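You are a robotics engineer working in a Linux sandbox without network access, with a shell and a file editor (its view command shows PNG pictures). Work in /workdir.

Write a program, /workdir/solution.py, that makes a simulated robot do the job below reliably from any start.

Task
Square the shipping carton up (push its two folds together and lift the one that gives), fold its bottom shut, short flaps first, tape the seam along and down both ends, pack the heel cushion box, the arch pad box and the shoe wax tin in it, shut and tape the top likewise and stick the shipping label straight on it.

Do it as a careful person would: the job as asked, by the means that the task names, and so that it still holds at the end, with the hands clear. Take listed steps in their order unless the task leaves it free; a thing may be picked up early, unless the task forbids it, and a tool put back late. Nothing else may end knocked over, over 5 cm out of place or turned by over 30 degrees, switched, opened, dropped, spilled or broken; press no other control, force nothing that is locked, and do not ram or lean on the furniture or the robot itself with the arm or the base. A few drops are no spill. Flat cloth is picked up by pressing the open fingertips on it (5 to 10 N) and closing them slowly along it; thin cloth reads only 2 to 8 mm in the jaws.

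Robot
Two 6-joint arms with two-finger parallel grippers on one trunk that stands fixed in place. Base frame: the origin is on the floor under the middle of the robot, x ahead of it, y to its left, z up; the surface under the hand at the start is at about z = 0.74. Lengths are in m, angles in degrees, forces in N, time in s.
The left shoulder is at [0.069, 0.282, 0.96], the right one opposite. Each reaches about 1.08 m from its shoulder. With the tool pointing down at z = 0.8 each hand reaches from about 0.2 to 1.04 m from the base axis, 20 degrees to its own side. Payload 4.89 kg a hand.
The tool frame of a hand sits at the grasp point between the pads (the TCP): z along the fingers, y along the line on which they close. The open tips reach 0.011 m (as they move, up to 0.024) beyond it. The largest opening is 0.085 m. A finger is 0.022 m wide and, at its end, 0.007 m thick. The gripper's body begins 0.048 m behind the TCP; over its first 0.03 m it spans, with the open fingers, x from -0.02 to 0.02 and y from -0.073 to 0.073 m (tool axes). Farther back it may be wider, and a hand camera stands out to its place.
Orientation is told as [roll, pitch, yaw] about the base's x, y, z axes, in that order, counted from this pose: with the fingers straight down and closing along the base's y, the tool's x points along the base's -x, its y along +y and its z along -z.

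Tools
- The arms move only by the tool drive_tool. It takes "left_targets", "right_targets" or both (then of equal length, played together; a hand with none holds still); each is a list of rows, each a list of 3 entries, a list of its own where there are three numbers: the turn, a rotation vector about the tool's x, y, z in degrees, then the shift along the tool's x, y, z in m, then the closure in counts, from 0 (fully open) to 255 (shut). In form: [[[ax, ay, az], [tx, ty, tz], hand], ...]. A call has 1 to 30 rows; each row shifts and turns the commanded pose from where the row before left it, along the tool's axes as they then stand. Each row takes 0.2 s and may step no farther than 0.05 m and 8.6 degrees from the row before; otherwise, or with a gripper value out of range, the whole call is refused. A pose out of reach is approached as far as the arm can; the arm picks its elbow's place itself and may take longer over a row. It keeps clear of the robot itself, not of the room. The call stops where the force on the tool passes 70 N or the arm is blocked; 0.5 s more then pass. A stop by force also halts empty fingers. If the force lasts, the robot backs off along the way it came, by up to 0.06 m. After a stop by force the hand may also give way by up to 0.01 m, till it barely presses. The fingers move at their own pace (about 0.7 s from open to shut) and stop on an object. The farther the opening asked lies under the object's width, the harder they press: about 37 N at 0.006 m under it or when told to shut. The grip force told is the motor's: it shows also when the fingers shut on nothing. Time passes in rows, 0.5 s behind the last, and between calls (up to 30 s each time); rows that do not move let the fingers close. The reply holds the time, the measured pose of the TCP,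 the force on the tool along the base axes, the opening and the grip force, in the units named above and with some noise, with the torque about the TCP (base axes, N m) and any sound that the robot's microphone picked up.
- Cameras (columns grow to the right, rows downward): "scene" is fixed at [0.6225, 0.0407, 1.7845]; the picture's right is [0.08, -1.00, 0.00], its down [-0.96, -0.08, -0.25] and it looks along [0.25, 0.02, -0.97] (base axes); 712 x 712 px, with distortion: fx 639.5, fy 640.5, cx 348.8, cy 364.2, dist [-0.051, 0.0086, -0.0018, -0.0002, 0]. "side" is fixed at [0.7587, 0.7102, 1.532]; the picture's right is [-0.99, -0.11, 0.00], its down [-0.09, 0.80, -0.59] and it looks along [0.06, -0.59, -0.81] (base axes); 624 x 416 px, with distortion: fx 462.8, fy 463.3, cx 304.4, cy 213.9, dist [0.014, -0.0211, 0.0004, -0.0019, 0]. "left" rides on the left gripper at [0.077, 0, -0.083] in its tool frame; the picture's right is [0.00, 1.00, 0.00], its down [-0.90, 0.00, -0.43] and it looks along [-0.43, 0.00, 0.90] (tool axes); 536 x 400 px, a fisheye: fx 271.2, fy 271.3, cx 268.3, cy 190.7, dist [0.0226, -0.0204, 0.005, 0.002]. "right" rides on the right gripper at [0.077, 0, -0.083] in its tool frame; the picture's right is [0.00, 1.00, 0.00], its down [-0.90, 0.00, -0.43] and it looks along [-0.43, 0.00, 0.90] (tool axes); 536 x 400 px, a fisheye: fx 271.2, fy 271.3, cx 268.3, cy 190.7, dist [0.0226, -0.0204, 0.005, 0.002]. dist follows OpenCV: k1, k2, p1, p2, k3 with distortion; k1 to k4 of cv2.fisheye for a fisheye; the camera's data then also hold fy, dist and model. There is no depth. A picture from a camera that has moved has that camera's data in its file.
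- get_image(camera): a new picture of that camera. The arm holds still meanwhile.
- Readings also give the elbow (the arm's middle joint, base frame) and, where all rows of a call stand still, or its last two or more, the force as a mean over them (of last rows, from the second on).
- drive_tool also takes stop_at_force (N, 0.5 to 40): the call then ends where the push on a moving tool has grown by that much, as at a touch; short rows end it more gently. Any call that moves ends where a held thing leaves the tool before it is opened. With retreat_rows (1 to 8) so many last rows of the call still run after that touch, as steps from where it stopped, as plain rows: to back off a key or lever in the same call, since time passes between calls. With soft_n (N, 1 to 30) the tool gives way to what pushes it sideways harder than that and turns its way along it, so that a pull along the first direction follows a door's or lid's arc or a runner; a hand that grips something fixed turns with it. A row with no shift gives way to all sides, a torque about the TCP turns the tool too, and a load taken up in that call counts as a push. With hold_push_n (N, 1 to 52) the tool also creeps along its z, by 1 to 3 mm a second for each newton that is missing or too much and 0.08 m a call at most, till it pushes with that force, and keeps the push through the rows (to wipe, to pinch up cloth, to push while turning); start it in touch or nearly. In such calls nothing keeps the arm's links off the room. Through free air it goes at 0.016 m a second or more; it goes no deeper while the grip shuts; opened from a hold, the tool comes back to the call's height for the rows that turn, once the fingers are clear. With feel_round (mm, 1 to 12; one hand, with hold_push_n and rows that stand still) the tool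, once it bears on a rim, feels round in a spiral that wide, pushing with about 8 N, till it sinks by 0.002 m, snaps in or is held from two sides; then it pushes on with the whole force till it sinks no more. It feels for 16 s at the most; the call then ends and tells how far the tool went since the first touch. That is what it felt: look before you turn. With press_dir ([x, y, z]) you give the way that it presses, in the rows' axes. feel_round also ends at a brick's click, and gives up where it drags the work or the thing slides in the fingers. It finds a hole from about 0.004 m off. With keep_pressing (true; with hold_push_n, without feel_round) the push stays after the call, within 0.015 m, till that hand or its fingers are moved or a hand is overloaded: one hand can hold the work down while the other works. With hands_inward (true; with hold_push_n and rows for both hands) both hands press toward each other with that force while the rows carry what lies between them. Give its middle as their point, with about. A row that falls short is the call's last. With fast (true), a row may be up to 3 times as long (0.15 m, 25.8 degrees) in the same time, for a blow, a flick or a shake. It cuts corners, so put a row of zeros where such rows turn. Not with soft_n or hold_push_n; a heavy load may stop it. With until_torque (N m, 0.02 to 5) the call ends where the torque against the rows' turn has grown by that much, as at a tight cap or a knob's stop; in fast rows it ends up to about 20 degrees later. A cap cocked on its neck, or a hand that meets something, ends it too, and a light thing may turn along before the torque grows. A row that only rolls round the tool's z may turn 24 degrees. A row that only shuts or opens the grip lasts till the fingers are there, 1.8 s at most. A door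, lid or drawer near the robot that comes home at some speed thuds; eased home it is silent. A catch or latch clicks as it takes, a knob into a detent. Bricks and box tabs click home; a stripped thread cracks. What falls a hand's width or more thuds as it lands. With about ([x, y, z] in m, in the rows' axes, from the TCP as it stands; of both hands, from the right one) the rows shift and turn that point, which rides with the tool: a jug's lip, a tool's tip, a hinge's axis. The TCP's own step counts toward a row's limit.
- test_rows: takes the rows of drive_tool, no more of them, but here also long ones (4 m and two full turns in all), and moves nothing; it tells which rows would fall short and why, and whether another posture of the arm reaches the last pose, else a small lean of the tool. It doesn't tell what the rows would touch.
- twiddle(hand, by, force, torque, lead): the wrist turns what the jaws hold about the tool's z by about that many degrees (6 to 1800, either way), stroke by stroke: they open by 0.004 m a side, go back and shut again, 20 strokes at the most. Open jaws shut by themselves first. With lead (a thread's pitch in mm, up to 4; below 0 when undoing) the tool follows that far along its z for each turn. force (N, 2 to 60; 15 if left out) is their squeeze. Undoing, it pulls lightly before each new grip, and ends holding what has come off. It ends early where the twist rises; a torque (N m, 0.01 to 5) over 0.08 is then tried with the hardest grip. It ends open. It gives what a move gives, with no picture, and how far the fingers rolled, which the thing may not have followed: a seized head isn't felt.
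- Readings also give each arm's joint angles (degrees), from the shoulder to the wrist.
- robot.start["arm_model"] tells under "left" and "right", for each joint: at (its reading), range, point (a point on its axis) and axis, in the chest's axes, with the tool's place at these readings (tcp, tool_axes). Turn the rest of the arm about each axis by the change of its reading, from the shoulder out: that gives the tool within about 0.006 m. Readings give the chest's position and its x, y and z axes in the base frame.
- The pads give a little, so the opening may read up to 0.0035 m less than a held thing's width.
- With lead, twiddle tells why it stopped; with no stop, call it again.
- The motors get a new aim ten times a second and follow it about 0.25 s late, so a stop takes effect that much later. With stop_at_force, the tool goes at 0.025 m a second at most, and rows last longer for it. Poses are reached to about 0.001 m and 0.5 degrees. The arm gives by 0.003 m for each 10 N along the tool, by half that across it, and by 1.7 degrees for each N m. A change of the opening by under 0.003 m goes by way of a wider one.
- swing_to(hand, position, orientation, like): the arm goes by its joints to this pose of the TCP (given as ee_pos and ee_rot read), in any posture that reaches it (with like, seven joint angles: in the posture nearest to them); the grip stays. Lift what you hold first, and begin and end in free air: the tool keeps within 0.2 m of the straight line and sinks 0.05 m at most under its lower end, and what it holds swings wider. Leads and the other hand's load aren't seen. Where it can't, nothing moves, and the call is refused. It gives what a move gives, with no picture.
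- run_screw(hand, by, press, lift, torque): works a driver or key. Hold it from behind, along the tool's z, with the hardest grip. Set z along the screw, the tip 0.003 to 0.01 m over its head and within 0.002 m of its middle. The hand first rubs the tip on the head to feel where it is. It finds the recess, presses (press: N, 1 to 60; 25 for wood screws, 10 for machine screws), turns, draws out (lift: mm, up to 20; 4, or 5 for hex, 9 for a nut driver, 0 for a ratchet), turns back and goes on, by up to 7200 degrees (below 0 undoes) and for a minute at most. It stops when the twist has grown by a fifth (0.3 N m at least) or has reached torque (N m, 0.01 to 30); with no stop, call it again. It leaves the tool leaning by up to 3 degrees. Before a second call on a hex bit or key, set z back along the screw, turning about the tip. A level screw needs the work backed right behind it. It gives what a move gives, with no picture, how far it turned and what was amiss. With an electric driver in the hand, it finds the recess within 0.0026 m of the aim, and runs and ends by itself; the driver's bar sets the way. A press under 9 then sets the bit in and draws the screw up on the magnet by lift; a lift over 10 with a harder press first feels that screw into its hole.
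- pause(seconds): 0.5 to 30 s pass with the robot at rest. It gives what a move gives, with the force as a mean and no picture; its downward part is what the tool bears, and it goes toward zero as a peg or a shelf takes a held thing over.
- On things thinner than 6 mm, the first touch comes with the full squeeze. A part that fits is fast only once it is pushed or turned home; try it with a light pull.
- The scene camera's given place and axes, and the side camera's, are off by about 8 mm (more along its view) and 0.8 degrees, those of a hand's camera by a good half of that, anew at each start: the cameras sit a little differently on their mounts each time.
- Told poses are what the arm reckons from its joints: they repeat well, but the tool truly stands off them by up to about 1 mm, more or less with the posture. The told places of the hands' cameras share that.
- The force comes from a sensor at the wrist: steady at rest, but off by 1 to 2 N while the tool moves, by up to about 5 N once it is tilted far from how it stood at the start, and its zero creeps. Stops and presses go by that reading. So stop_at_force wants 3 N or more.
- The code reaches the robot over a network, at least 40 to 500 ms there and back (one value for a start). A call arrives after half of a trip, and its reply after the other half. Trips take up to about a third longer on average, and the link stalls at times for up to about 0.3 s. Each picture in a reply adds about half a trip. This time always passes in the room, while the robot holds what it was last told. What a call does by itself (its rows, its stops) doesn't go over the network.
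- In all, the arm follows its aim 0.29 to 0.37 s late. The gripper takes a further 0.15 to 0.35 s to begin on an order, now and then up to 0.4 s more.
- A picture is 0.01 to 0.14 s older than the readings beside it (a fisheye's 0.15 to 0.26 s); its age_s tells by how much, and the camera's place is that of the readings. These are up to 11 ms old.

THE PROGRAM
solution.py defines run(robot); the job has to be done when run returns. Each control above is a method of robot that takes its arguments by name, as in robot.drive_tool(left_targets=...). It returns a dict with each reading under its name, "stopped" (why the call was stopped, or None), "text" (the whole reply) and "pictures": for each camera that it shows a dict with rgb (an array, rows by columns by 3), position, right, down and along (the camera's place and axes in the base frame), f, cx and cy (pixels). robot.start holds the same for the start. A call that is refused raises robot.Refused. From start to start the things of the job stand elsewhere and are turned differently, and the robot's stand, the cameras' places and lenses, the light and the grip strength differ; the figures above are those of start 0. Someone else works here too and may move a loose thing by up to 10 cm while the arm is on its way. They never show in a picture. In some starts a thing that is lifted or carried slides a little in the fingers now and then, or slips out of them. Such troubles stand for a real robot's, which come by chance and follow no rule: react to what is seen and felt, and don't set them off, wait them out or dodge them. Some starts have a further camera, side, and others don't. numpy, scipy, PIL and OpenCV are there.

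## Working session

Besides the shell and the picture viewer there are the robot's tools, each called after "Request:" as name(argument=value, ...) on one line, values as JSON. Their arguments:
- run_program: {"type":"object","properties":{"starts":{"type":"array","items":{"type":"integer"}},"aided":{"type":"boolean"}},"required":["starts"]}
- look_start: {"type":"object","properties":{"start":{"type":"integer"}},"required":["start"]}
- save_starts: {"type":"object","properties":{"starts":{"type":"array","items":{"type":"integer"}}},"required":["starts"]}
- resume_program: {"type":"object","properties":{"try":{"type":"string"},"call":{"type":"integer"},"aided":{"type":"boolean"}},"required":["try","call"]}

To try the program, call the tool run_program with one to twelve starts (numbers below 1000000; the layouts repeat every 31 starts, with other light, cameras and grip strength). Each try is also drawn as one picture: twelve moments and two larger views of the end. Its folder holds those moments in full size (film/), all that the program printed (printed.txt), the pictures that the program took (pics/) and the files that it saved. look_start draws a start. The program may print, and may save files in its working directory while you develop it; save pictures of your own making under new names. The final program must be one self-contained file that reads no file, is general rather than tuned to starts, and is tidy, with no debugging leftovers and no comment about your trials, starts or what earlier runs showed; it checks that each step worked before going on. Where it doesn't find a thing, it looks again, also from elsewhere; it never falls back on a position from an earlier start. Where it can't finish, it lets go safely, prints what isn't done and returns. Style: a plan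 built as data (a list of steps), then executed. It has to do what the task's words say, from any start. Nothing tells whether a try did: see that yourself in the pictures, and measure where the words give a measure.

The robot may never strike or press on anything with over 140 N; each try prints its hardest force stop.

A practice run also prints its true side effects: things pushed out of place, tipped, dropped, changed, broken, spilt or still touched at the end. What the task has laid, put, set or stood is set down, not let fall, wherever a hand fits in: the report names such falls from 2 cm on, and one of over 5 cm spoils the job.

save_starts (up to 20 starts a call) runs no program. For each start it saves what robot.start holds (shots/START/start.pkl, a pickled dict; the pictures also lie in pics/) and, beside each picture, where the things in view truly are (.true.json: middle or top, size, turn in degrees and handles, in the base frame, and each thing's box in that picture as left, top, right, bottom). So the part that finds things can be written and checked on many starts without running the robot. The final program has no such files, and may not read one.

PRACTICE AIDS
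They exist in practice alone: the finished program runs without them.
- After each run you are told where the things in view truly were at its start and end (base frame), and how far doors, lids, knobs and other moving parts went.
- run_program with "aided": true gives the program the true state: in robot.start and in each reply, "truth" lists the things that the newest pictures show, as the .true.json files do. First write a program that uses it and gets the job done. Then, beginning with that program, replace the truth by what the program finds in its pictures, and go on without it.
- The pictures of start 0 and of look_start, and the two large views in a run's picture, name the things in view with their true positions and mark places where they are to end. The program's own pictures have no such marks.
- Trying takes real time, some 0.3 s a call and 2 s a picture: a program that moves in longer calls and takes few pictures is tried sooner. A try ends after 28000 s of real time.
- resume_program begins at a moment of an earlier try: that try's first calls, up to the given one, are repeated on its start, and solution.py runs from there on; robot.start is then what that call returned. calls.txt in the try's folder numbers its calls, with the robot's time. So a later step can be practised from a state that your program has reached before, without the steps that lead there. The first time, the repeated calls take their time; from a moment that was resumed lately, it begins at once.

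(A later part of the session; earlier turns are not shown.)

View /workdir/v/a.png

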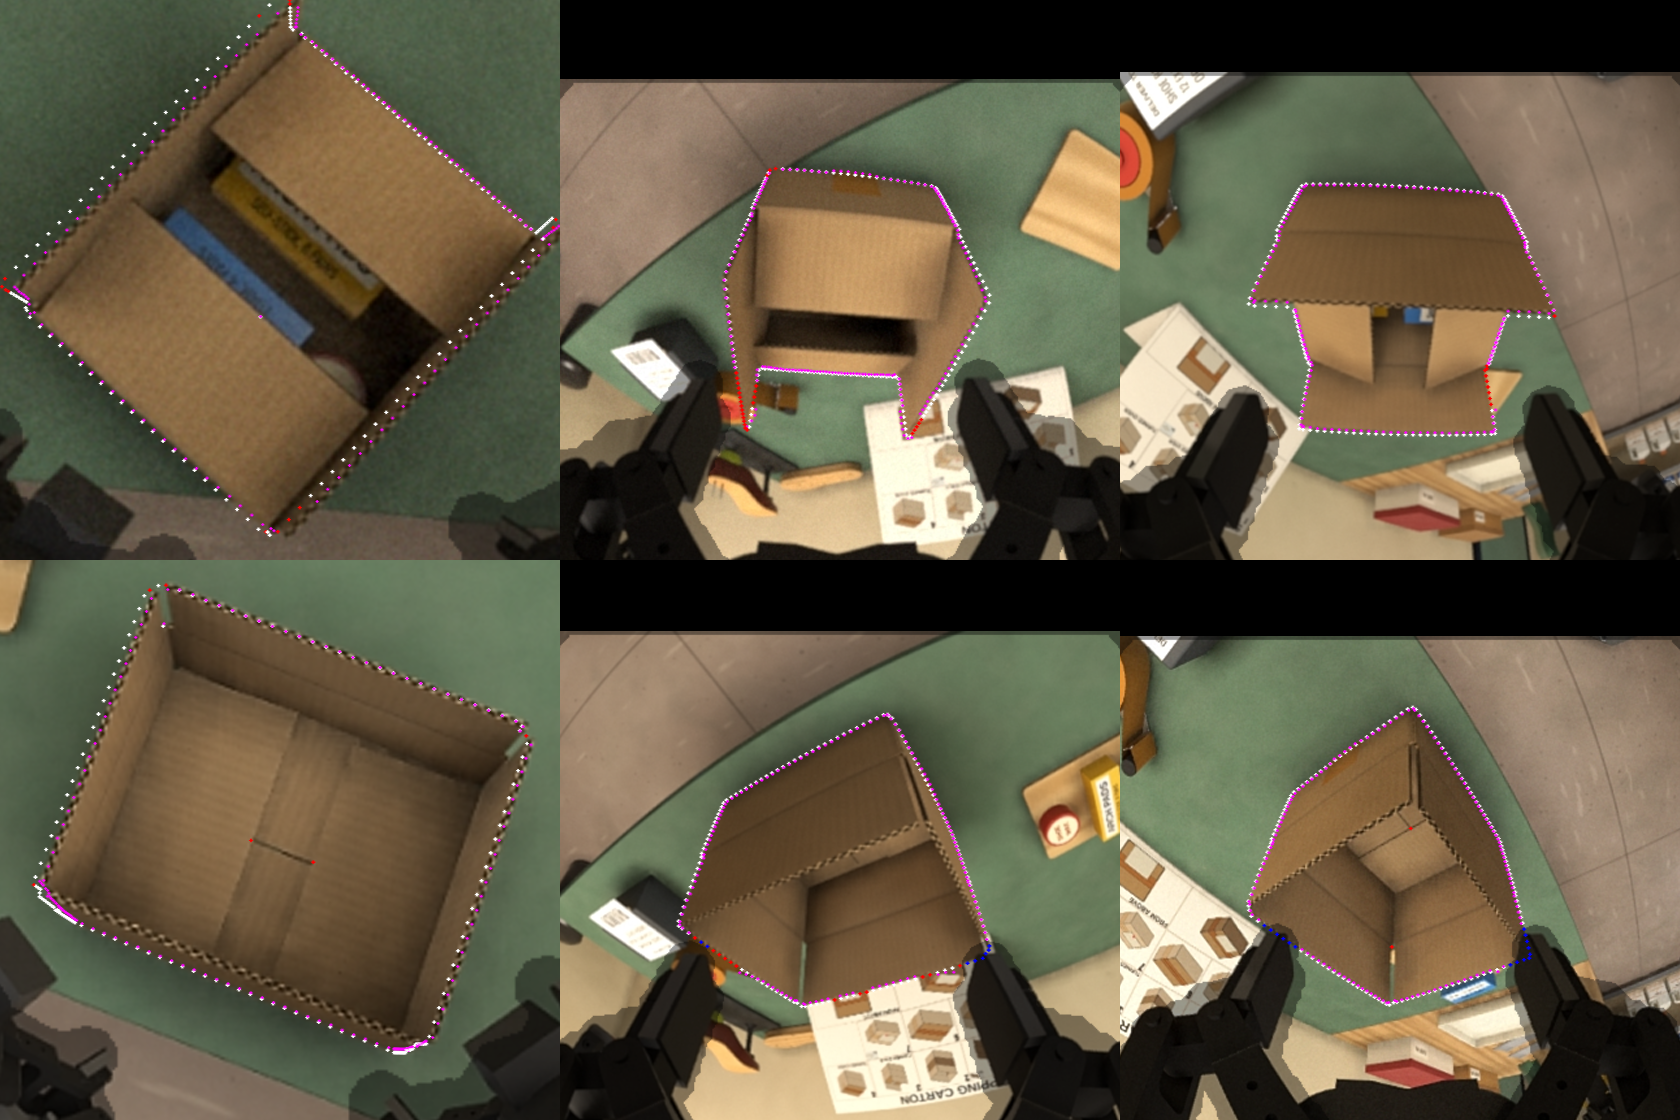

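```bash
cd /workdir && ls && wc -l dev/*.py tools/* && cat dev/core.py
```

```text
__pycache__
dev
pics
runs
shots
solution.py
start0
tools
v
   427 dev/core.py
   155 dev/dbg.py
    39 dev/dbg_old.py
    19 dev/e1.py
    29 dev/e10.py
    15 dev/e11.py
    25 dev/e12.py
    19 dev/e2.py
    28 dev/e3.py
    27 dev/e4.py
    42 dev/e5.py
    34 dev/e6.py
    38 dev/e7.py
    34 dev/e8.py
     7 dev/e9.py
   577 dev/job.py
    47 dev/kin.py
    96 dev/lib0.py
    44 dev/ops.py
    21 dev/s1.py
   148 dev/scene.py
   464 dev/sight.py
    12 dev/tp.py
     2 tools/b.sh
    29 tools/cam.py
    47 tools/dd.py
    40 tools/dry.py
    80 tools/dry2.py
     4 tools/dryall.sh
     5 tools/env.py
    17 tools/grid.py
     4 tools/last.sh
    15 tools/lay.py
     3 tools/mk.sh
    24 tools/mont.py
     7 tools/res.py
     5 tools/state.py
    17 tools/tab.py
   456 tools/truth.pkl
   454 tools/truth2.pkl
    44 tools/vt.py
  3600 total
import re
from collections import namedtuple
from itertools import product

import cv2
import numpy as np
from scipy.optimize import least_squares
from scipy.spatial.transform import Rotation

X, Y, Z = np.eye(3)
EYE = np.eye(3)
HANDS = ('left', 'right')
SIDE = {'left': 1, 'right': -1}
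TABLE = 0.74
OPEN = 0.085


class Failure(Exception):
    """A step did not work."""


# ---------------------------------------------------------------- geometry

def vec(*a):
    return np.array(a, float)


def unit(v):
    return np.asarray(v, float) / np.linalg.norm(v)


def cosd(a):
    return np.cos(np.radians(a))


def sind(a):
    return np.sin(np.radians(a))


def wrap(a, period=360):
    return (a + period / 2) % period - period / 2


def rot(axis, deg):
    return Rotation.from_rotvec(unit(axis) * np.radians(deg)).as_matrix()


def turn_between(a, b):
    """Rotation vector (degrees, in a's axes) that takes a to b."""
    return np.degrees(Rotation.from_matrix(a.T @ b).as_rotvec())


def yawed(deg):
    c, s = cosd(deg), sind(deg)
    return np.array([[c, -s, 0], [s, c, 0], [0, 0, 1]])


def frame(z, x):
    z = unit(z)
    x = unit(x - z * (x @ z))
    return np.column_stack([x, np.cross(z, x), z])


DOWN = np.diag([-1., 1., -1.])


def tip_length(opening):
    """How far the fingertips reach beyond the grasp point."""
    return 0.024 - 0.057 * (1 - np.sqrt(1 - ((opening / 2 - 0.005) / 0.057) ** 2))


class Pose:
    """Place, axes and finger opening of a hand."""

    def __init__(self, p, R, o):
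        self.p, self.R, self.o = np.asarray(p, float), R, o

    @staticmethod
    def tip(point, R, o=0.0):
        return Pose(point - R[:, 2] * tip_length(o), R, o)

    def __add__(self, shift):
        return Pose(self.p + shift, self.R, self.o)

    def __sub__(self, shift):
        return self + -shift

    def opened(self, o):
        return Pose(self.p, self.R, o)

    def back(self, distance):
        return self - distance * self.R[:, 2]

    def placed(self, origin, Q):
        return Pose(origin + Q @ self.p, Q @ self.R, self.o)

    def inverse(self):
        """Origin and axes of the outer frame as seen from the hand."""
        return -self.p @ self.R, self.R.T


# -------------------------------------------------------------- kinematics

SHOULDER = vec(0.06, -0.42, 0.96)
UPPER, FORE, OFFSET, WRIST, TOOL = 0.425, 0.392, 0.134, 0.1, 0.242
LOW = vec(-100, -80, 13, -50, 14, -171)
HIGH = vec(100, 105, 155, 268, 166, 171)


def mirror(hand):
    return vec(1, -SIDE[hand] * 1., 1)


def joints(hand, pose):
    """Joint angles for a pose, None if out of reach."""
    m = mirror(hand)
    x, z = pose.R[:, 0] * m, pose.R[:, 2] * m
    d = pose.p * m - TOOL * z - SHOULDER
    q1 = np.arctan2(d[1], d[0]) - np.arcsin(min(1, OFFSET / np.hypot(d[0], d[1])))
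    a, n = vec(np.cos(q1), np.sin(q1), 0), vec(-np.sin(q1), np.cos(q1), 0)
    q5 = np.arccos(np.clip(z @ n, -1, 1))
    e = np.cross(z, n) / (np.sin(q5) + 1e-9)
    u, v = (d - WRIST * e) @ a, d[2] - WRIST * e[2]
    q3 = np.arccos(np.clip((u * u + v * v - UPPER ** 2 - FORE ** 2) / (2 * UPPER * FORE), -1, 1))
    q2 = np.arctan2(u, v) - np.arctan2(FORE * np.sin(q3), UPPER + FORE * np.cos(q3))
    q4 = (np.degrees(q2 + q3 - np.arctan2(e @ a, e[2])) + 166) % 360 - 76
    q6 = np.arctan2(np.cross(x, e) @ z, -e @ x)
    q = np.degrees([q1, q2, q3, np.radians(q4), q5, q6])
    return q


def slack(q):
    """Degrees by which the joints stay inside their working range."""
    return min((q - LOW).min(), (HIGH - q).min())


def chain(hand, q):
    """Tool place, tool axes and the arm's links (ends and radius) at these joint angles."""
    q1, q2, q3, q4, q5, q6 = np.radians(q)
    a, n = vec(np.cos(q1), np.sin(q1), 0), vec(-np.sin(q1), np.cos(q1), 0)
    elbow = SHOULDER + UPPER * (np.sin(q2) * a + np.cos(q2) * Z)
    w1 = elbow + FORE * (np.sin(q2 + q3) * a + np.cos(q2 + q3) * Z)
    phi = q2 + q3 - q4 + np.pi / 2
    e, f = np.sin(phi) * a + np.cos(phi) * Z, np.cos(phi) * a - np.sin(phi) * Z
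    w = w1 + OFFSET * n + WRIST * e
    z = np.cos(q5) * n + np.sin(q5) * f
    x = -e * np.cos(q6) + (np.cos(q5) * f - np.sin(q5) * n) * -np.sin(q6)
    m = mirror(hand)
    ends = np.array([(SHOULDER + 0.138 * n, elbow + 0.138 * n), (elbow + 0.138 * n, elbow - 0.02 * n),
                     (elbow + 0.007 * n, w1 + 0.007 * n), (w1 - 0.02 * n, w1 + OFFSET * n),
                     (w1 + OFFSET * n - 0.02 * e, w), (w - 0.02 * z, w + 0.11 * z)]) * m
    x, z = x * m, z * m
    return w * m + TOOL * z, np.column_stack([x, np.cross(z, x), z]), ends


LINK_BALLS = [(i, t, r) for i, (count, r) in enumerate(
    ((9, .06), (4, .06), (11, .046), (5, .046), (4, .044), (5, .042))) for t in np.linspace(0, 1, count)]
LINK_INDEX, LINK_SHARE, LINK_RADIUS = (np.array(c) for c in zip(*LINK_BALLS))


def balls_along(a, b, r, spacing=1.0):
    a, b = np.array(a, float), np.array(b, float)
    count = int(np.linalg.norm(b - a) / max(r * spacing, 0.008)) + 2
    return np.c_[np.linspace(a, b, count), np.full(count, r)]


def hand_balls(o, known={}):
    """The gripper and its camera as balls (x, y, z, radius) in the tool frame."""
    o = round(o, 3)
    if o not in known:
        t, k = tip_length(o), o / OPEN
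        parts = [((0, 0, -0.14), (0, 0, -0.105), 0.0385), ((0, -0.02, -0.082), (0, 0.02, -0.082), 0.02),
                 ((0.084, 0, -0.098), (0.084, 0, -0.098), 0.024), ((0.03, 0, -0.125), (0.08, 0, -0.115), 0.012)]
        for s in (-1, 1):
            for x in (-0.007, 0.007):
                knee = (x, s * (o / 2 + 0.0257), t - 0.051)
                parts += [((x, s * (o / 2 + 0.0035), t - 0.004), (x, s * (o / 2 + 0.0035), t - 0.036), 0.004),
                          ((x, s * (o / 2 + 0.007), t - 0.035), knee, 0.006),
                          (knee, (x, s * (0.0552 + 0.007 * k), -0.0635 - 0.024 * k ** 1.5), 0.007),
                          ((2 * x, s * (o / 2 + 0.0077), t - 0.0445), (2 * x, s * 0.0132, -0.0775), 0.006)]
        known[o] = np.vstack([balls_along(*part, spacing=1.5) for part in parts])
    return known[o]


def moved_balls(balls, origin, R):
    return np.c_[origin + balls[:, :3] @ R.T, balls[:, 3]]


def arm_balls(hand, q, o, load=None):
    p, R, ends = chain(hand, q)
    links = ends[LINK_INDEX, 0] + (ends[LINK_INDEX, 1] - ends[LINK_INDEX, 0]) * LINK_SHARE[:, None]
    tool = hand_balls(o) if load is None else np.vstack([hand_balls(o), load])
    return np.vstack([np.c_[links, LINK_RADIUS], moved_balls(tool, p, R)])


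def ball_gap(a, b):
    square = (a[:, :3] ** 2).sum(1)[:, None] + (b[:, :3] ** 2).sum(1) - 2 * a[:, :3] @ b[:, :3].T
    return (np.sqrt(np.maximum(square, 0)) - a[:, 3:] - b[:, 3]).min()


class Blocks:
    """The boxes that enclose some prisms, each given by the corners of its floor and its lid."""

    def __init__(self, prisms):
        self.R = np.array([frame(high[0] - low[0], low[1] - low[0]) for low, high in prisms])
        local = [corners.reshape(-1, 3) @ R for corners, R in zip(prisms, self.R)]
        low, high = np.array([p.min(0) for p in local]), np.array([p.max(0) for p in local])
        self.middle, self.half = (low + high)[:, None] / 2, (high - low)[:, None] / 2

    def gap(self, balls):
        d = np.abs(balls[:, :3] @ self.R - self.middle) - self.half
        return (np.sqrt((np.maximum(d, 0) ** 2).sum(2)) + np.minimum(d.max(2), 0) - balls[:, 3]).min()


# ------------------------------------------------------------------ motion

ROW_SHIFT, ROW_TURN, MAX_ROWS = 0.048, 8.4, 30
JOINT_WEIGHT = vec(1.6, 1.6, 1.2, 1, 1, 0.8)


def line(a, b, step=ROW_SHIFT, turn=ROW_TURN, count=None):
    """Poses from a (left out) to b."""
    spin = turn_between(a.R, b.R)
    count = count or row_count(a, b, step, turn)
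    return [Pose(a.p + (b.p - a.p) * f, a.R @ Rotation.from_rotvec(np.radians(spin * f)).as_matrix(), b.o)
            for f in np.arange(1, count + 1) / count]


def row_count(a, b, step=ROW_SHIFT, turn=ROW_TURN):
    need = max(np.linalg.norm(b.p - a.p) / step, np.linalg.norm(turn_between(a.R, b.R)) / turn)
    return max(1, int(np.ceil(need - 1e-6)))


class Rig:
    """The two arms, with a model of what stands around them."""

    def __init__(self, robot):
        self.robot = robot
        self.reading = robot.start
        self.room = {}
        self.load = dict.fromkeys(HANDS)
        self.aim = {h: self.measured(h) for h in HANDS}
        self.random = np.random.default_rng(1)

    def measured(self, hand):
        angles = Rotation.from_euler('xyz', self.reading[hand + '_ee_rot'], degrees=True)
        return Pose(self.reading[hand + '_ee_pos'], angles.as_matrix() @ DOWN, self.opening(hand))

    def opening(self, hand):
        return float(np.clip(self.reading[hand + '_opening'], 0, OPEN))

    def force(self, hand):
        return np.array(self.reading[hand + '_contact_force'])

    def torque(self, hand):
        return np.array(self.reading[hand + '_ft_torque'])

    def heard(self, sound):
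        return re.search(r'heard:.*\b%s\b' % sound, self.reading['text']) is not None

    def pause(self, seconds=0.5):
        self.reading = self.robot.pause(seconds=seconds)

    def play(self, tracks, may_stop=False, **options):
        """Drives the hands through their rows of poses; tells whether they got through unstopped."""
        length, first = max(len(t) for t in tracks.values()), 0
        while first < length:
            targets, last = {}, min(first + MAX_ROWS, length)
            for hand, track in tracks.items():
                rows, at = [], self.aim[hand]
                for i in range(first, last):
                    to = track[min(i, len(track) - 1)]
                    rows.append([turn_between(at.R, to.R).round(4).tolist(), (at.R.T @ (to.p - at.p)).round(6).tolist(),
                                 int(np.clip(round(255 * (1 - to.o / OPEN)), 0, 255))])
                    at = to
                targets[hand + '_targets'], self.aim[hand] = rows, at
            self.reading = self.robot.drive_tool(**targets, **options)
            stopped, meant = self.reading['stopped'], dict(self.aim)
            short = 'out of reach' in self.reading['text']
            if stopped or short or 'hold_push_n' in options or 'soft_n' in options:
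                for hand in HANDS if stopped else tracks:
                    self.aim[hand] = self.measured(hand).opened(self.aim[hand].o)
            if short:
                raise Failure('a hand fell short of its aim')
            if stopped:
                row = re.search(r'row (\d+) \((left|right) hand\): the held thing left', stopped)
                if row and self.load[row[2]] is None:
                    first = min(first + int(row[1]), length - 1)
                    rest = [{h: tracks[h][min(i, len(tracks[h]) - 1)] if h in tracks else meant[h] for h in HANDS}
                            for i in range(first, length)]
                    return self.move(*rest, may_stop=may_stop, **options)
                if may_stop or 'stop_at_force' in options:
                    return False
                raise Failure('a move was stopped: %s' % stopped)
            first = last
        return True

    def move(self, *stations, step=ROW_SHIFT, turn=ROW_TURN, dwell=0, **options):
        """Straight moves through stations, each a dict of hand: pose."""
        hands = [h for h in HANDS if any(h in s for s in stations)]
        tracks = {h: [self.aim[h]] for h in hands}
        for station in stations:
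            pairs = {h: (tracks[h][-1], station.get(h, tracks[h][-1])) for h in hands}
            count = max(row_count(a, b, step, turn) for a, b in pairs.values())
            for h, (a, b) in pairs.items():
                tracks[h] += line(a, b, count=count)
        return self.play({h: t[1:] + t[-1:] * dwell for h, t in tracks.items()}, **options)

    def grip(self, **openings):
        return self.move({h: self.aim[h].opened(o) for h, o in openings.items()}, may_stop=True)

    def body(self, hand, pose=None):
        pose = pose or self.aim[hand]
        return arm_balls(hand, joints(hand, pose), pose.o, self.load[hand])

    def room_gap(self, balls, ignore=()):
        return min(blocks.gap(balls) for name, blocks in self.room.items() if name not in ignore)

    def leeway(self, stations, ignore=(), floor=-1.0):
        """The least gap at these stations; a degree that a joint has to spare counts as 2 mm."""
        least = 1.0
        for station in stations:
            for hand, pose in station.items():
                least = min(least, slack(joints(hand, pose)) * 0.002)
            if least > floor:
                bodies = [self.body(hand, pose) for hand, pose in station.items()]
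                least = min(least, self.room_gap(np.vstack(bodies), ignore), ball_gap(*bodies) if len(bodies) > 1 else 1)
            if least <= floor:
                break
        return least

    def choose(self, options, stations, ignore=(), enough=0.02):
        """The first option whose stations leave enough leeway, else the one that leaves most."""
        best, most = None, -1.0
        for option in options:
            leeway = self.leeway(stations(option), ignore, most)
            if leeway > most:
                best, most = option, leeway
            if most >= enough:
                break
        if most < -0.002:
            raise Failure('there is no room for the arms')
        return best

    def travel(self, goals, margin=0.025):
        """Brings hands to their goal poses on ways that keep clear of the room and of each other."""
        for hand, goal in goals.items():
            if slack(joints(hand, goal)) < -6:
                raise Failure('a pose is out of reach for the %s hand' % hand)
        for order in (list(goals), list(goals)[::-1]):
            where, tracks = dict(self.aim), {}
            for hand in order:
                other = HANDS[hand == 'left']
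                way = self.find_way(hand, where[hand], goals[hand], self.body(other, where[other]), margin)
                if way is None:
                    break
                tracks[hand], where[hand] = way, goals[hand]
            else:
                return self.play(self.interleave(tracks, margin))
        raise Failure('no clear way for the arms')

    def interleave(self, tracks, margin):
        """Lets the second hand start as early as it can without meeting the first."""
        if len(tracks) < 2:
            return tracks
        (a, first), (b, second) = tracks.items()
        balls_a, balls_b = [self.body(a, p) for p in first], [self.body(b, p) for p in second]
        least = min(margin, ball_gap(balls_a[-1], balls_b[-1]), ball_gap(self.body(a), self.body(b))) - 0.003
        for wait in range(0, len(first), 3):
            if all(ball_gap(balls_a[min(i + wait, len(first) - 1)], balls_b[min(i, len(second) - 1)]) > least
                   for i in range(max(len(second), len(first) - wait))):
                break
        else:
            wait = len(first)
        return {a: first, b: [self.aim[b]] * wait + second}

    def find_way(self, hand, start, goal, other, margin):
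        """Rows of poses from start to goal, found in joint space; None if there is no way."""
        def gaps(q, o):
            balls = arm_balls(hand, q, o, self.load[hand])
            return np.array([ball_gap(balls, other)] + [blocks.gap(balls) for blocks in self.room.values()])

        def clear(q):
            ease = min(np.abs(q - q0).max(), np.abs(q - q1).max()) * 0.002
            return all((gaps(q, o) >= np.minimum(margin, least + ease)).all() for o in openings)

        def free(a, b):
            count = int(np.abs((b - a) * JOINT_WEIGHT).max() / 2.5) + 2
            shares = np.linspace(0, 1, count)[1:]
            return all(clear(a + (b - a) * f) for f in np.r_[shares[2::4], np.delete(shares, np.s_[2::4])])

        def length(path):
            return sum(np.linalg.norm((b - a) * JOINT_WEIGHT) for a, b in zip(path, path[1:]))

        def escapes(pose):
            shifts = [Z * 0.04, Z * 0.1, Z * 0.2, Z * 0.3, -0.07 * pose.R[:, 2], -0.14 * pose.R[:, 2] + 0.05 * Z,
                      vec(-0.1, 0, 0.12), vec(-0.15, 0.1 * SIDE[hand], 0.22), vec(0, 0.1 * SIDE[hand], 0.1)]
            found = [joints(hand, pose + s) for s in shifts]
            return [joints(hand, pose)] + [q for q in found if slack(q) > 0]

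        q0, q1 = joints(hand, start), joints(hand, goal)
        openings = {start.o, goal.o} if self.load[hand] is None else {self.opening(hand)}
        least = np.min([gaps(q, o) for q in (q0, q1) for o in openings], axis=0) - 0.003
        if least[0] < -0.003:
            return None
        outs = [q for q in escapes(start) if free(q0, q)]
        ins = [q for q in escapes(goal) if free(q, q1)]
        paths = sorted(([q0, a, b, q1] for a in outs for b in ins), key=length)
        path = next((p for p in paths if free(p[1], p[2])), None)
        for _ in range(400 if path is None and outs and ins else 0):
            a, b = outs[self.random.integers(len(outs))], ins[self.random.integers(len(ins))]
            middle = (a + b) / 2 + self.random.normal(0, 1, 6) * vec(15, 15, 18, 25, 25, 30)
            if slack(middle) > 0 and clear(middle) and free(a, middle) and free(middle, b):
                path = [q0, a, middle, b, q1]
                break
        if path is None:
            return None
        rows, last = [], start
        fine = [a + (b - a) * f for a, b in zip(path, path[1:])
                for f in np.linspace(0, 1, int(np.abs((b - a) * JOINT_WEIGHT).max() / 0.7) + 2)[1:]]
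        poses = [Pose(*chain(hand, q)[:2], goal.o) for q in fine[:-1]] + [goal]
        corners = [np.abs(q[None] - np.array(path[1:-1])).max(1).min() < 1e-9 for q in fine]
        for pose, following, corner in zip(poses, poses[1:], corners):
            if row_count(last, following) > 1 or (corner and row_count(last, pose, 0.01, 2) > 1):
                rows.append(pose)
                last = pose
        return rows + line(last, goal)
```

```bash
cd /workdir && cat dev/sight.py
```

```text
# ------------------------------------------------------------------ shapes

BOARD, LENGTH, WIDTH, FLAP = 0.0035, 0.22, 0.18, 0.09
SHORT_HINGE, LONG_HINGE = 0.047, 0.051
HALF_LENGTH, HALF_WIDTH, HALF_HEIGHT = LENGTH / 2 + BOARD, WIDTH / 2 + BOARD, LONG_HINGE + BOARD / 2
LYING, BOTTOM_UP, TURNED, TOP_UP = 0, 90, 180, 270
FLAPS_OPEN, SHORT_FOLDED, LONG_FOLDED, FLAPS_SHUT = FLAP_STATES = (0, 0), (72, 0), (85, 50), (90, 90)
LABEL_LENGTH, LABEL_WIDTH, FEEDER_HEIGHT = 0.138, 0.092, 0.075
ORDER_BOARD = vec(0.15, 0.22, 0.009)
ROLL, HANDLE, GUN_HEIGHT = vec(-0.1052, 0.0618, 0), vec(-0.2232, 0.0357, 0), 0.029
SQUARE = np.array([[[-1, -1, z], [1, -1, z], [1, 1, z], [-1, 1, z]] for z in (-1, 1)]) / 2
ROUND = np.array([[[cosd(a), sind(a), z] for a in range(0, 360, 12)] for z in (-1, 1)]) / 2

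Part = namedtuple('Part', 'corners colour outlined', defaults=(None, True))


def block(centre, size, R=EYE, form=SQUARE):
    return centre + (form * size) @ R.T


def placed(parts, origin, R):
    return [part._replace(corners=origin + part.corners @ R.T) for part in parts]


def all_corners(parts):
    return np.vstack([part.corners.reshape(-1, 3) for part in parts])


def carton_parts(shear, bottom, top):
    """Walls and flaps round the carton's middle: x toward its top, y along it, z from front to back."""
    slant = vec(0, -cosd(shear), sind(shear))
    parts = []
    for sign in (-1, 1):
        for is_long, along, out, middle in ((0, slant, np.cross(slant, X), Y * LENGTH / 2), (1, Y, Z, slant * WIDTH / 2)):
            length, hinge = (LENGTH, LONG_HINGE) if is_long else (WIDTH, SHORT_HINGE)
            out, middle = sign * out, sign * (middle + out * BOARD / 2)
            parts.append(Part(block(middle, (2 * hinge, length + 0.002, BOARD), np.column_stack([X, along, out])), 'card'))
            for end, angles in ((-X, bottom), (X, top)):
                c, s = cosd(angles[is_long]), sind(angles[is_long])
                axes = np.column_stack([end * c - out * s, along, out * c + end * s])
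                centre = middle + end * hinge + axes[:, 0] * FLAP / 2
                parts.append(Part(block(centre, (FLAP, length - 0.005, BOARD), axes), 'card'))
    return parts


class Thing:
    """Something on the bench: place is x, y, yaw and whatever else its shape depends on."""
    spread, grain, least_share = (0.05, 0.05, 30), 0.008, 0.6
    turns = np.arange(-90, 90, 12)

    def __init__(self, name, *place):
        self.name, self.place = name, np.array(place or (0, 0, 0), float)

    def foot(self):
        return vec(self.place[0], self.place[1], TABLE)

    def middle(self):
        return all_corners(self.parts()).mean(0)

    def axes(self):
        return yawed(self.place[2])

    def parts(self, place=None):
        place = self.place if place is None else place
        return placed(self.shape(*place[3:]), vec(place[0], place[1], TABLE), yawed(place[2]))

    def guesses(self):
        """The places from which a fit sets out."""
        return [self.place]


class Carton(Thing):
    """Its place goes on with the angle between its walls and the angles of the upper short and long flaps."""
    grain, least_share, turns = 0.012, 0.5, np.arange(-48, 49, 8)
    tipped, opened, bottom_shut = LYING, False, False

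    @property
    def spread(self):
        return (0.05, 0.05, 30, 15 * self.opened * (not self.bottom_shut)) + (15 * self.standing(),) * 2

    def standing(self):
        return self.tipped in (BOTTOM_UP, TOP_UP)

    def shape(self, shear, short, long):
        bottom = (short, long) if self.tipped == BOTTOM_UP else (90 * self.bottom_shut,) * 2
        top = (short, long) if self.tipped == TOP_UP else (0, 0)
        return placed(carton_parts(shear, bottom, top), Z * self.height(shear), rot(Y, self.tipped))

    def height(self, shear=None):
        """How high the middle of its walls is over the bench."""
        lying = BOARD + WIDTH / 2 * sind(self.place[3] if shear is None else shear)
        return {BOTTOM_UP: LONG_HINGE + FLAP, TOP_UP: HALF_HEIGHT}.get(self.tipped, lying)

    def middle(self):
        return self.foot() + Z * self.height()

    def front(self):
        """The middle of the wall on which it lies."""
        return self.foot() + self.axes()[:, 1] * WIDTH / 2 * cosd(self.place[3])

    def sheared(self, shear):
        """Its place with the walls at another angle."""
        return np.r_[(self.front() - self.axes()[:, 1] * WIDTH / 2 * cosd(shear))[:2], self.place[2], shear, 0, 0]

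    def top(self):
        """Origin and axes of its upper face as it stands: x along the seam, y across it."""
        return self.middle() + Z * HALF_HEIGHT, yawed(self.place[2] + 90)

    def guesses(self):
        if self.standing():
            return [self.place] + [np.r_[self.place[:4], flaps] for flaps in FLAP_STATES
                                   if np.abs(self.place[4:] - flaps).max() > 15]
        return [self.place] + [self.sheared(shear) for shear in range(5, 100, 15) if self.spread[3]]


class Article(Thing):
    """A box of the order; its place goes on with the height at which it stands."""
    spread, least_share = (0.05, 0.05, 30, 0.004), 0.45

    def __init__(self, name, size, colour):
        super().__init__(name, 0, 0, 0, ORDER_BOARD[2])
        self.size, self.colour = np.array(size), 'printed ' + colour

    def shape(self, lift):
        return [Part(block(Z * (lift + self.size[2] / 2), self.size), self.colour)]


class Tin(Article):
    spread, turns = (0.05, 0.05, 0, 0.004), np.zeros(1)

    def shape(self, lift):
        return [Part(block(Z * (lift + self.size[2] / 2), self.size - 0.001, form=ROUND), self.colour),
                Part(block(Z * (lift + self.size[2]), (0.045, 0.045, 0.0004), form=ROUND), 'white')]


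class OrderBoard(Thing):
    def shape(self):
        return [Part(block(Z * ORDER_BOARD[2] / 2, ORDER_BOARD), 'card')]


class Gun(Thing):
    """The tape gun on its side, placed by its roller: x toward its nose, y toward its blade."""
    turns = np.arange(-40, 41, 8)

    def shape(self):
        return placed([Part(block(ROLL + 0.025 * Z, (0.0708, 0.0708, 0.0004), form=ROUND), 'red'),
                       Part(block(HANDLE, (0.1325, 0.0172, 0.027)), 'red'),
                       Part(block(ROLL, (0.104, 0.104, 0.048), form=ROUND), None, False),
                       Part(block(vec(-0.02, 0.01, 0), (0.064, 0.044, 0.058)), None, False)], Z * GUN_HEIGHT, EYE)


class Label(Thing):
    """The shipping label; its place goes on with the height at which it lies."""
    spread, turns = (0.05, 0.05, 30, 0), np.arange(-60, 61, 10)

    def shape(self, height):
        return [Part(block(Z * height, (LABEL_LENGTH, LABEL_WIDTH, 0.0004)), 'white')]


class Feeder(Label):
    """The label feeder, placed by the label that it holds out."""

    def shape(self, height):
        body = block(vec(0.014, 0, height / 2 - 0.0005), (0.118, 0.12, height - 0.001))
        return super().shape(height) + [Part(body, None, False)]


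class Held(Thing):
    """A thing in a hand; its place is how far it has slid along the tool's axes and turned between the pads."""
    spread = (0.02, 0.003, 0.01, 15)

    def __init__(self, thing, grasp):
        super().__init__(thing.name, 0, 0, 0, 0)
        self.thing, self.pose, self.gripped = thing, grasp, placed(thing.shape(*thing.place[3:]), *grasp.inverse())

    def parts(self, place=None):
        place = self.place if place is None else place
        return placed(placed(self.gripped, place[:3], rot(Y, place[3])), self.pose.p, self.pose.R)

    def carrying(self, pose):
        """The hand's pose that brings the thing to where this pose would, had it not slid."""
        R = pose.R @ rot(Y, -self.place[3])
        return Pose(pose.p - R @ (self.place[:3] * (1, 0, 1)), R, pose.o)


# ------------------------------------------------------------------ vision

COLOURS = {'card': (1, 0.5, 0, -0.12, 0.3), 'red': (1, -0.4, 0, 0.05, 0.55), 'yellow': (-0.3, 1, 0, 0.47, 0.77),
           'blue': (-0.3, -1, 0, -0.15, 0.25), 'white': (0, -1, 1, -0.2, 0.3)}
MAT_TONE, EDGE_BLUR = vec(-0.3, 0.25, 0), 0.55
CAMERA_SLACK = {'scene': (0.008, 0.8), 'left': (0.005, 0.5), 'right': (0.005, 0.5)}


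def ramp(value, low, high):
    return np.clip((value - low) / (high - low), 0, 1)


def faces(corners):
    """Outward normals of a prism's sides, floor and lid, and a point of each."""
    low, high = corners
    edges = np.roll(low, -1, 0) - low
    lid = np.cross(edges[0], edges[1])
    normals, points = np.vstack([np.cross(edges, high[0] - low[0]), lid, lid]), np.vstack([low, low[0], high[0]])
    return normals * np.sign(((points - corners.mean((0, 1))) * normals).sum(1))[:, None], points


def ray_depths(eye, rays, corners):
    """How far each ray goes before it meets a prism."""
    normals, points = faces(corners)
    closing = rays @ normals.T
    depth = ((points - eye) * normals).sum(1) / np.where(closing == 0, 1e-30, closing)
    enter, leave = np.where(closing < 0, depth, 0).max(1), np.where(closing < 0, np.inf, depth).min(1)
    return np.where(enter < leave, enter, np.inf)


class View:
    """A picture, its camera, and a mask of where the arms leave it free."""

    def __init__(self, name, picture, arms, fixes, mats):
        self.name, self.fixes, self.maps = name, fixes, {}
        self.told = np.array(picture['position']), np.array([picture[k] for k in ('right', 'down', 'along')])
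        self.focus, self.centre = vec(picture['f'], picture.get('fy', picture['f'])), vec(picture['cx'], picture['cy'])
        self.fisheye = picture.get('model') == 'fisheye'
        self.dist = np.r_[picture.get('dist', []), np.zeros(5)]
        logs = np.log(cv2.GaussianBlur(np.asarray(picture['rgb'], np.float32), (0, 0), 0.8) + 4)
        self.tone = logs @ np.array([[1, 0, 0], [-1, 1, 1], [0, -1, 0]], np.float32)
        self.free = self.mask(arms)
        if name not in mats:
            mats[name] = self.mat_tone()
        self.tone += (MAT_TONE - mats[name]).astype(np.float32)

    def pose(self, fix=None):
        fix = self.fixes[self.name] if fix is None else fix
        position, axes = self.told
        return position + fix[:3] @ axes, Rotation.from_rotvec(fix[3:], degrees=True).as_matrix() @ axes

    def project(self, points, fix=None):
        position, axes = self.pose(fix)
        x, y, z = np.moveaxis((points - position) @ axes.T, -1, 0)
        k = self.dist
        if self.fisheye:
            r = np.hypot(x, y) + 1e-12
            a = np.arctan2(r, z)
            b = np.minimum(a * a, 1.8)
            scale = a * (1 + b * (k[0] + b * (k[1] + b * (k[2] + b * k[3])))) / r
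            flat = x * scale, y * scale
        else:
            x, y = x / np.maximum(z, 1e-3), y / np.maximum(z, 1e-3)
            b = np.minimum(x * x + y * y, 1)
            scale = 1 + b * (k[0] + b * (k[1] + b * k[4]))
            flat = x * scale + 2 * k[2] * x * y + k[3] * (b + 2 * x * x), y * scale + k[2] * (b + 2 * y * y) + 2 * k[3] * x * y
        return np.stack(flat, -1) * self.focus + self.centre

    def mask(self, arms):
        free = np.zeros(self.tone.shape[:2], np.uint8)
        cv2.circle(free, tuple(self.centre.astype(int)), int(self.focus[0] * (1.03 if self.fisheye else 2)), 1, -1)
        free[:3], free[-3:], free[:, :3], free[:, -3:] = 0, 0, 0, 0
        eye, axes = self.pose()
        rays = arms[:, :3] - eye
        distance = np.linalg.norm(rays, axis=1)
        ahead = (rays @ axes[2] > 0.3 * distance) & (distance > arms[:, 3] + 0.015)
        rays, radius = rays[ahead] / distance[ahead, None], ((arms[:, 3] + 0.004) / distance + 0.008)[ahead]
        across = np.cross(rays, axes[0])
        rims = rays[:, None] + 2 * radius[:, None, None] * (ROUND[0, ::3, :2] @ np.stack([across, np.cross(rays, across)], 1))
        for rim in self.project(eye + rims):
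            cv2.fillConvexPoly(free, rim.clip(-5000, 5000).astype(np.int32), 0)
        return free.astype(np.float32)

    def mat_tone(self):
        """The colour of the green bench mat, which serves as the white balance."""
        grid = np.stack(np.meshgrid(np.arange(0.62, 1.0, 0.01), np.arange(-0.55, 0.6, 0.01), TABLE), -1).reshape(-1, 1, 3)
        pixels = self.project(grid)
        tones = self.read(self.tone, pixels)[self.read(self.free, pixels) > 0.5]
        tones = tones[(tones[:, 1] > np.median(tones[:, 1]) - 0.25) & (tones[:, 2] > np.median(tones[:, 2]) - 0.8)]
        return np.median(tones[tones[:, 0] < np.percentile(tones[:, 0], 40)], axis=0)

    @staticmethod
    def read(image, pixels):
        return cv2.remap(image, pixels.astype(np.float32), None, cv2.INTER_LINEAR)

    def share(self, colour):
        """For each pixel, from 0 to 1, how much it shows of a colour."""
        if colour not in self.maps and colour.startswith('printed '):
            ground = self.share(colour.split()[1])
            near = cv2.dilate(cv2.blur(ground, (3, 3)), cv2.getStructuringElement(cv2.MORPH_ELLIPSE, (25, 25)))
            both = np.maximum(ground, self.share('white') * ramp(near, 0.2, 0.6))
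            self.maps[colour] = cv2.morphologyEx(both, cv2.MORPH_CLOSE, np.ones((3, 3), np.uint8))
        elif colour not in self.maps:
            *weights, low, high = COLOURS[colour]
            lit = ramp(self.tone[..., 2] + np.maximum(self.tone[..., 0], 0)
                       + np.maximum(-self.tone[..., 1], 0), -1.3, -0.9)
            self.maps[colour] = (ramp(self.tone @ np.array(weights), low, high) * lit).astype(np.float32)
        return self.maps[colour]

    def tape_contrast(self, points, normal):
        """How much more amber the inner two of four points on a face are than the outer two; None if they aren't seen."""
        pixels = self.project(points[None])
        if unit(self.pose()[0] - points[1]) @ normal < 0.25 or self.read(self.free, pixels).min() < 0.5:
            return None
        amber = self.read(cv2.blur(self.tone[..., 1], (3, 3)), pixels)[0]
        return amber[1:3].min() - amber[::3].mean()

    def outline(self, parts, others=(), spacing=0.008):
        """Points where a shape stands out against its background, as shares between two of its corners."""
        eye, rows, first = self.pose()[0], [], 0
        for index, part in enumerate(parts):
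            n = part.corners.shape[1]
            if part.outlined:
                normals, points = faces(part.corners)
                front, flat = ((eye - points) * normals).sum(1) > 0, part.corners.reshape(-1, 3)
                for i in range(n):
                    j = (i + 1) % n
                    for a, b, face in ((i, j, n), (n + i, n + j, n + 1), (j, n + j, j)):
                        count = int(np.linalg.norm(flat[a] - flat[b]) / spacing + 0.6) if front[i] != front[face] else 0
                        rows += [(first + a, first + b, (c + 0.5) / count, index) for c in range(count)]
            first += 2 * n
        marks = Marks(self, np.array(rows).reshape(-1, 4), parts)
        colours = np.array([str(part.colour) for part in parts])
        keep = np.ones(len(rows), bool)
        for offset in (0.5, 3):
            rays = marks.points + marks.outward * (offset * marks.pixel)[:, None] - eye
            for part in parts:
                depth = ray_depths(eye, rays, part.corners)
                keep &= (depth == np.inf) | ((depth > 0.97) & (colours[marks.part] != str(part.colour)))
            for part in others:
                keep &= ray_depths(eye, rays, part.corners) > 0.97
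        return Marks(self, marks.rows[keep], parts)


class Marks:
    """Outline points of a shape in one view, and where the picture shows an edge near each."""

    def __init__(self, view, rows, parts):
        self.view, self.rows, self.part = view, rows, rows[:, 3].astype(int)
        self.colours = np.array([str(part.colour) for part in parts])[self.part]
        corners = all_corners(parts)
        self.points = self.at(corners)
        rays = self.points - view.pose()[0]
        self.pixel = np.linalg.norm(rays, axis=1) / view.focus[0]
        self.along = corners[rows[:, 1].astype(int)] - self.points
        outward = np.cross(self.along, rays)
        middles = np.array([part.corners.mean((0, 1)) for part in parts])[self.part]
        side = np.sign(((self.points - middles) * outward).sum(1))
        self.outward = outward * (side / np.linalg.norm(outward, axis=1))[:, None]

    def at(self, corners):
        a, b = corners[self.rows[:, 0].astype(int)], corners[self.rows[:, 1].astype(int)]
        return a + (b - a) * self.rows[:, 2:3]

    def read(self, pixels):
        values = np.zeros(pixels.shape[:2], np.float32)
        for colour in set(self.colours):
            values[self.colours == colour] = self.view.read(self.view.share(colour), pixels[self.colours == colour])
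        return values

    def measure(self, reach):
        """Looks for the edge within reach of each point."""
        view, count = self.view, len(self.rows)
        start = view.project(self.points)
        tangent = view.project(self.points + 0.01 * self.along) - start
        tangent /= np.linalg.norm(tangent, axis=1)[:, None] + 1e-12
        self.normal = tangent[:, ::-1] * (1, -1)
        self.normal *= np.sign(((view.project(self.points + 0.001 * self.outward) - start) * self.normal).sum(1))[:, None]
        steps = np.clip(reach / self.pixel, 3, 40)[:, None] * np.linspace(-2, 2, 49)
        pixels = start[:, None] + steps[..., None] * self.normal[:, None]
        profile = sum(self.read(pixels + shift * tangent[:, None]) for shift in (-1.5, 0, 1.5)) / 3
        sums = np.cumsum(profile, axis=1)
        middle = np.arange(12, 37)
        narrow, wide = ((2 * sums[:, middle] - sums[:, middle - w] - sums[:, middle + w] - profile[:, middle]
                         + profile[:, middle - w]) / w for w in (4, 11))
        best = np.argmax(np.minimum(narrow * 1.5, wide) * (1 - 0.3 * np.linspace(-1, 1, 25) ** 2) + 0.3 * narrow, axis=1)
        index = np.arange(count)
        near = (best + 12)[:, None] + np.arange(-9, 9)
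        drop = np.maximum(profile[index[:, None], near] - profile[index[:, None], near + 1], 0) ** 1.5
        drop *= np.hanning(20)[1:-1]
        offset = ((steps[index[:, None], near] + steps[index[:, None], near + 1]) / 2 * drop).sum(1) / (drop.sum(1) + 1e-9)
        self.edge = start + (offset[:, None] - EDGE_BLUR) * self.normal
        self.seen = view.read(view.free, pixels[:, 16:33:8]).min(1) > 0.5
        self.found = self.seen & (wide[index, best] > 0.25)
        return self

    def errors(self, corners, fix=None):
        """Distances in pixels between the shape's outline and the edges found."""
        return ((self.view.project(self.at(corners), fix) - self.edge) * self.normal).sum(1)[self.found]


Fit = namedtuple('Fit', 'place share firmness seen')


def measured_marks(views, parts, others, reach):
    marks = [view.outline(parts, others) for view in views]
    return [m.measure(reach) for m in marks if len(m.rows)]


def refine(thing, place, views, others=(), reaches=(0.016, 0.008, 0.004)):
    """Fits a thing's outline to the pictures; tells how much of it agrees and how firmly that fixes the place."""
    spread = np.array(thing.spread, float)
    loose = np.flatnonzero(spread)
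    start, offsets = np.array(place, float), np.zeros(len(loose))

    def moved(offsets):
        result = start.copy()
        result[loose] += offsets * spread[loose]
        return result

    for reach in reaches:
        marks = measured_marks(views, thing.parts(moved(offsets)), others, reach)
        if sum(m.found.sum() for m in marks) < 8:
            return Fit(start, 0, 0, sum(m.seen.sum() for m in marks))

        def errors(offsets):
            corners = all_corners(thing.parts(moved(offsets)))
            return np.concatenate([m.errors(corners) for m in marks] + [offsets * reach * 400])

        result = least_squares(errors, offsets, loss='soft_l1', f_scale=reach * 100, max_nfev=8, x_scale='jac')
        offsets = result.x
    place = moved(offsets)
    corners = all_corners(thing.parts(place))
    good = [np.abs(m.errors(corners)) < np.maximum(1.3, 0.0025 / m.pixel[m.found]) for m in marks]
    normals = np.vstack([m.outward[m.found][g] for m, g in zip(marks, good)])[:, :2]
    seen = sum(m.seen.sum() for m in marks)
    return Fit(place, len(normals) / seen, np.linalg.eigvalsh(normals.T @ normals)[0], seen)


def search(thing, views, centre, extent, yaws, count=3):
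    """The few places in a region at which the pictures look most like the thing."""
    xs, ys = (np.arange(c - e, c + e + 1e-6, thing.grain) for c, e in zip(centre, extent))
    shifts = np.stack(np.meshgrid(xs - centre[0], ys - centre[1], 0.0, indexing='ij'), -1).reshape(-1, 3)
    scores = np.zeros((len(yaws), len(shifts)))
    for score, yaw in zip(scores, yaws):
        parts = thing.parts(np.r_[centre[:2], yaw, thing.place[3:]])
        for view in views:
            marks = view.outline(parts)
            if len(marks.rows):
                marks = Marks(view, marks.rows[::len(marks.rows) // 28 + 1], parts)
                inner, outer = (view.project((marks.points + side * thing.grain * marks.outward)[:, None] + shifts)
                                for side in (-0.8, 0.8))
                score += ((marks.read(inner) - marks.read(outer)) * view.read(view.free, outer)).mean(0)
    places = []
    for _ in range(count):
        i, j = np.unravel_index(scores.argmax(), scores.shape)
        places.append(np.r_[centre[:2] + shifts[j, :2], yaws[i], thing.place[3:]])
        scores[:, np.linalg.norm(shifts - shifts[j], axis=1) < 3 * thing.grain] = -1
    return places


def calibrate(carton, views, fixes):
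    """Finds how the cameras truly sit, from several views of the flat carton."""
    names = sorted({view.name for view in views})
    scale = np.array([np.repeat(CAMERA_SLACK[name], 3) for name in names])
    state = np.r_[carton.place[:3], (np.array([fixes[name] for name in names]) / scale).ravel()]
    for reach in (0.02, 0.008, 0.004, 0.003):
        marks = measured_marks(views, carton.parts(), (), reach)

        def errors(state):
            corners = all_corners(carton.parts(np.r_[state[:3], carton.place[3:]]))
            trial = dict(zip(names, state[3:].reshape(-1, 6) * scale))
            return np.concatenate([m.errors(corners, trial[m.view.name]) for m in marks] + [state[3:] * 0.6])

        state = least_squares(errors, state, loss='soft_l1', f_scale=reach * 150, max_nfev=8, x_scale='jac').x
        carton.place[:3] = state[:3]
        fixes.update(zip(names, state[3:].reshape(-1, 6) * scale))
```

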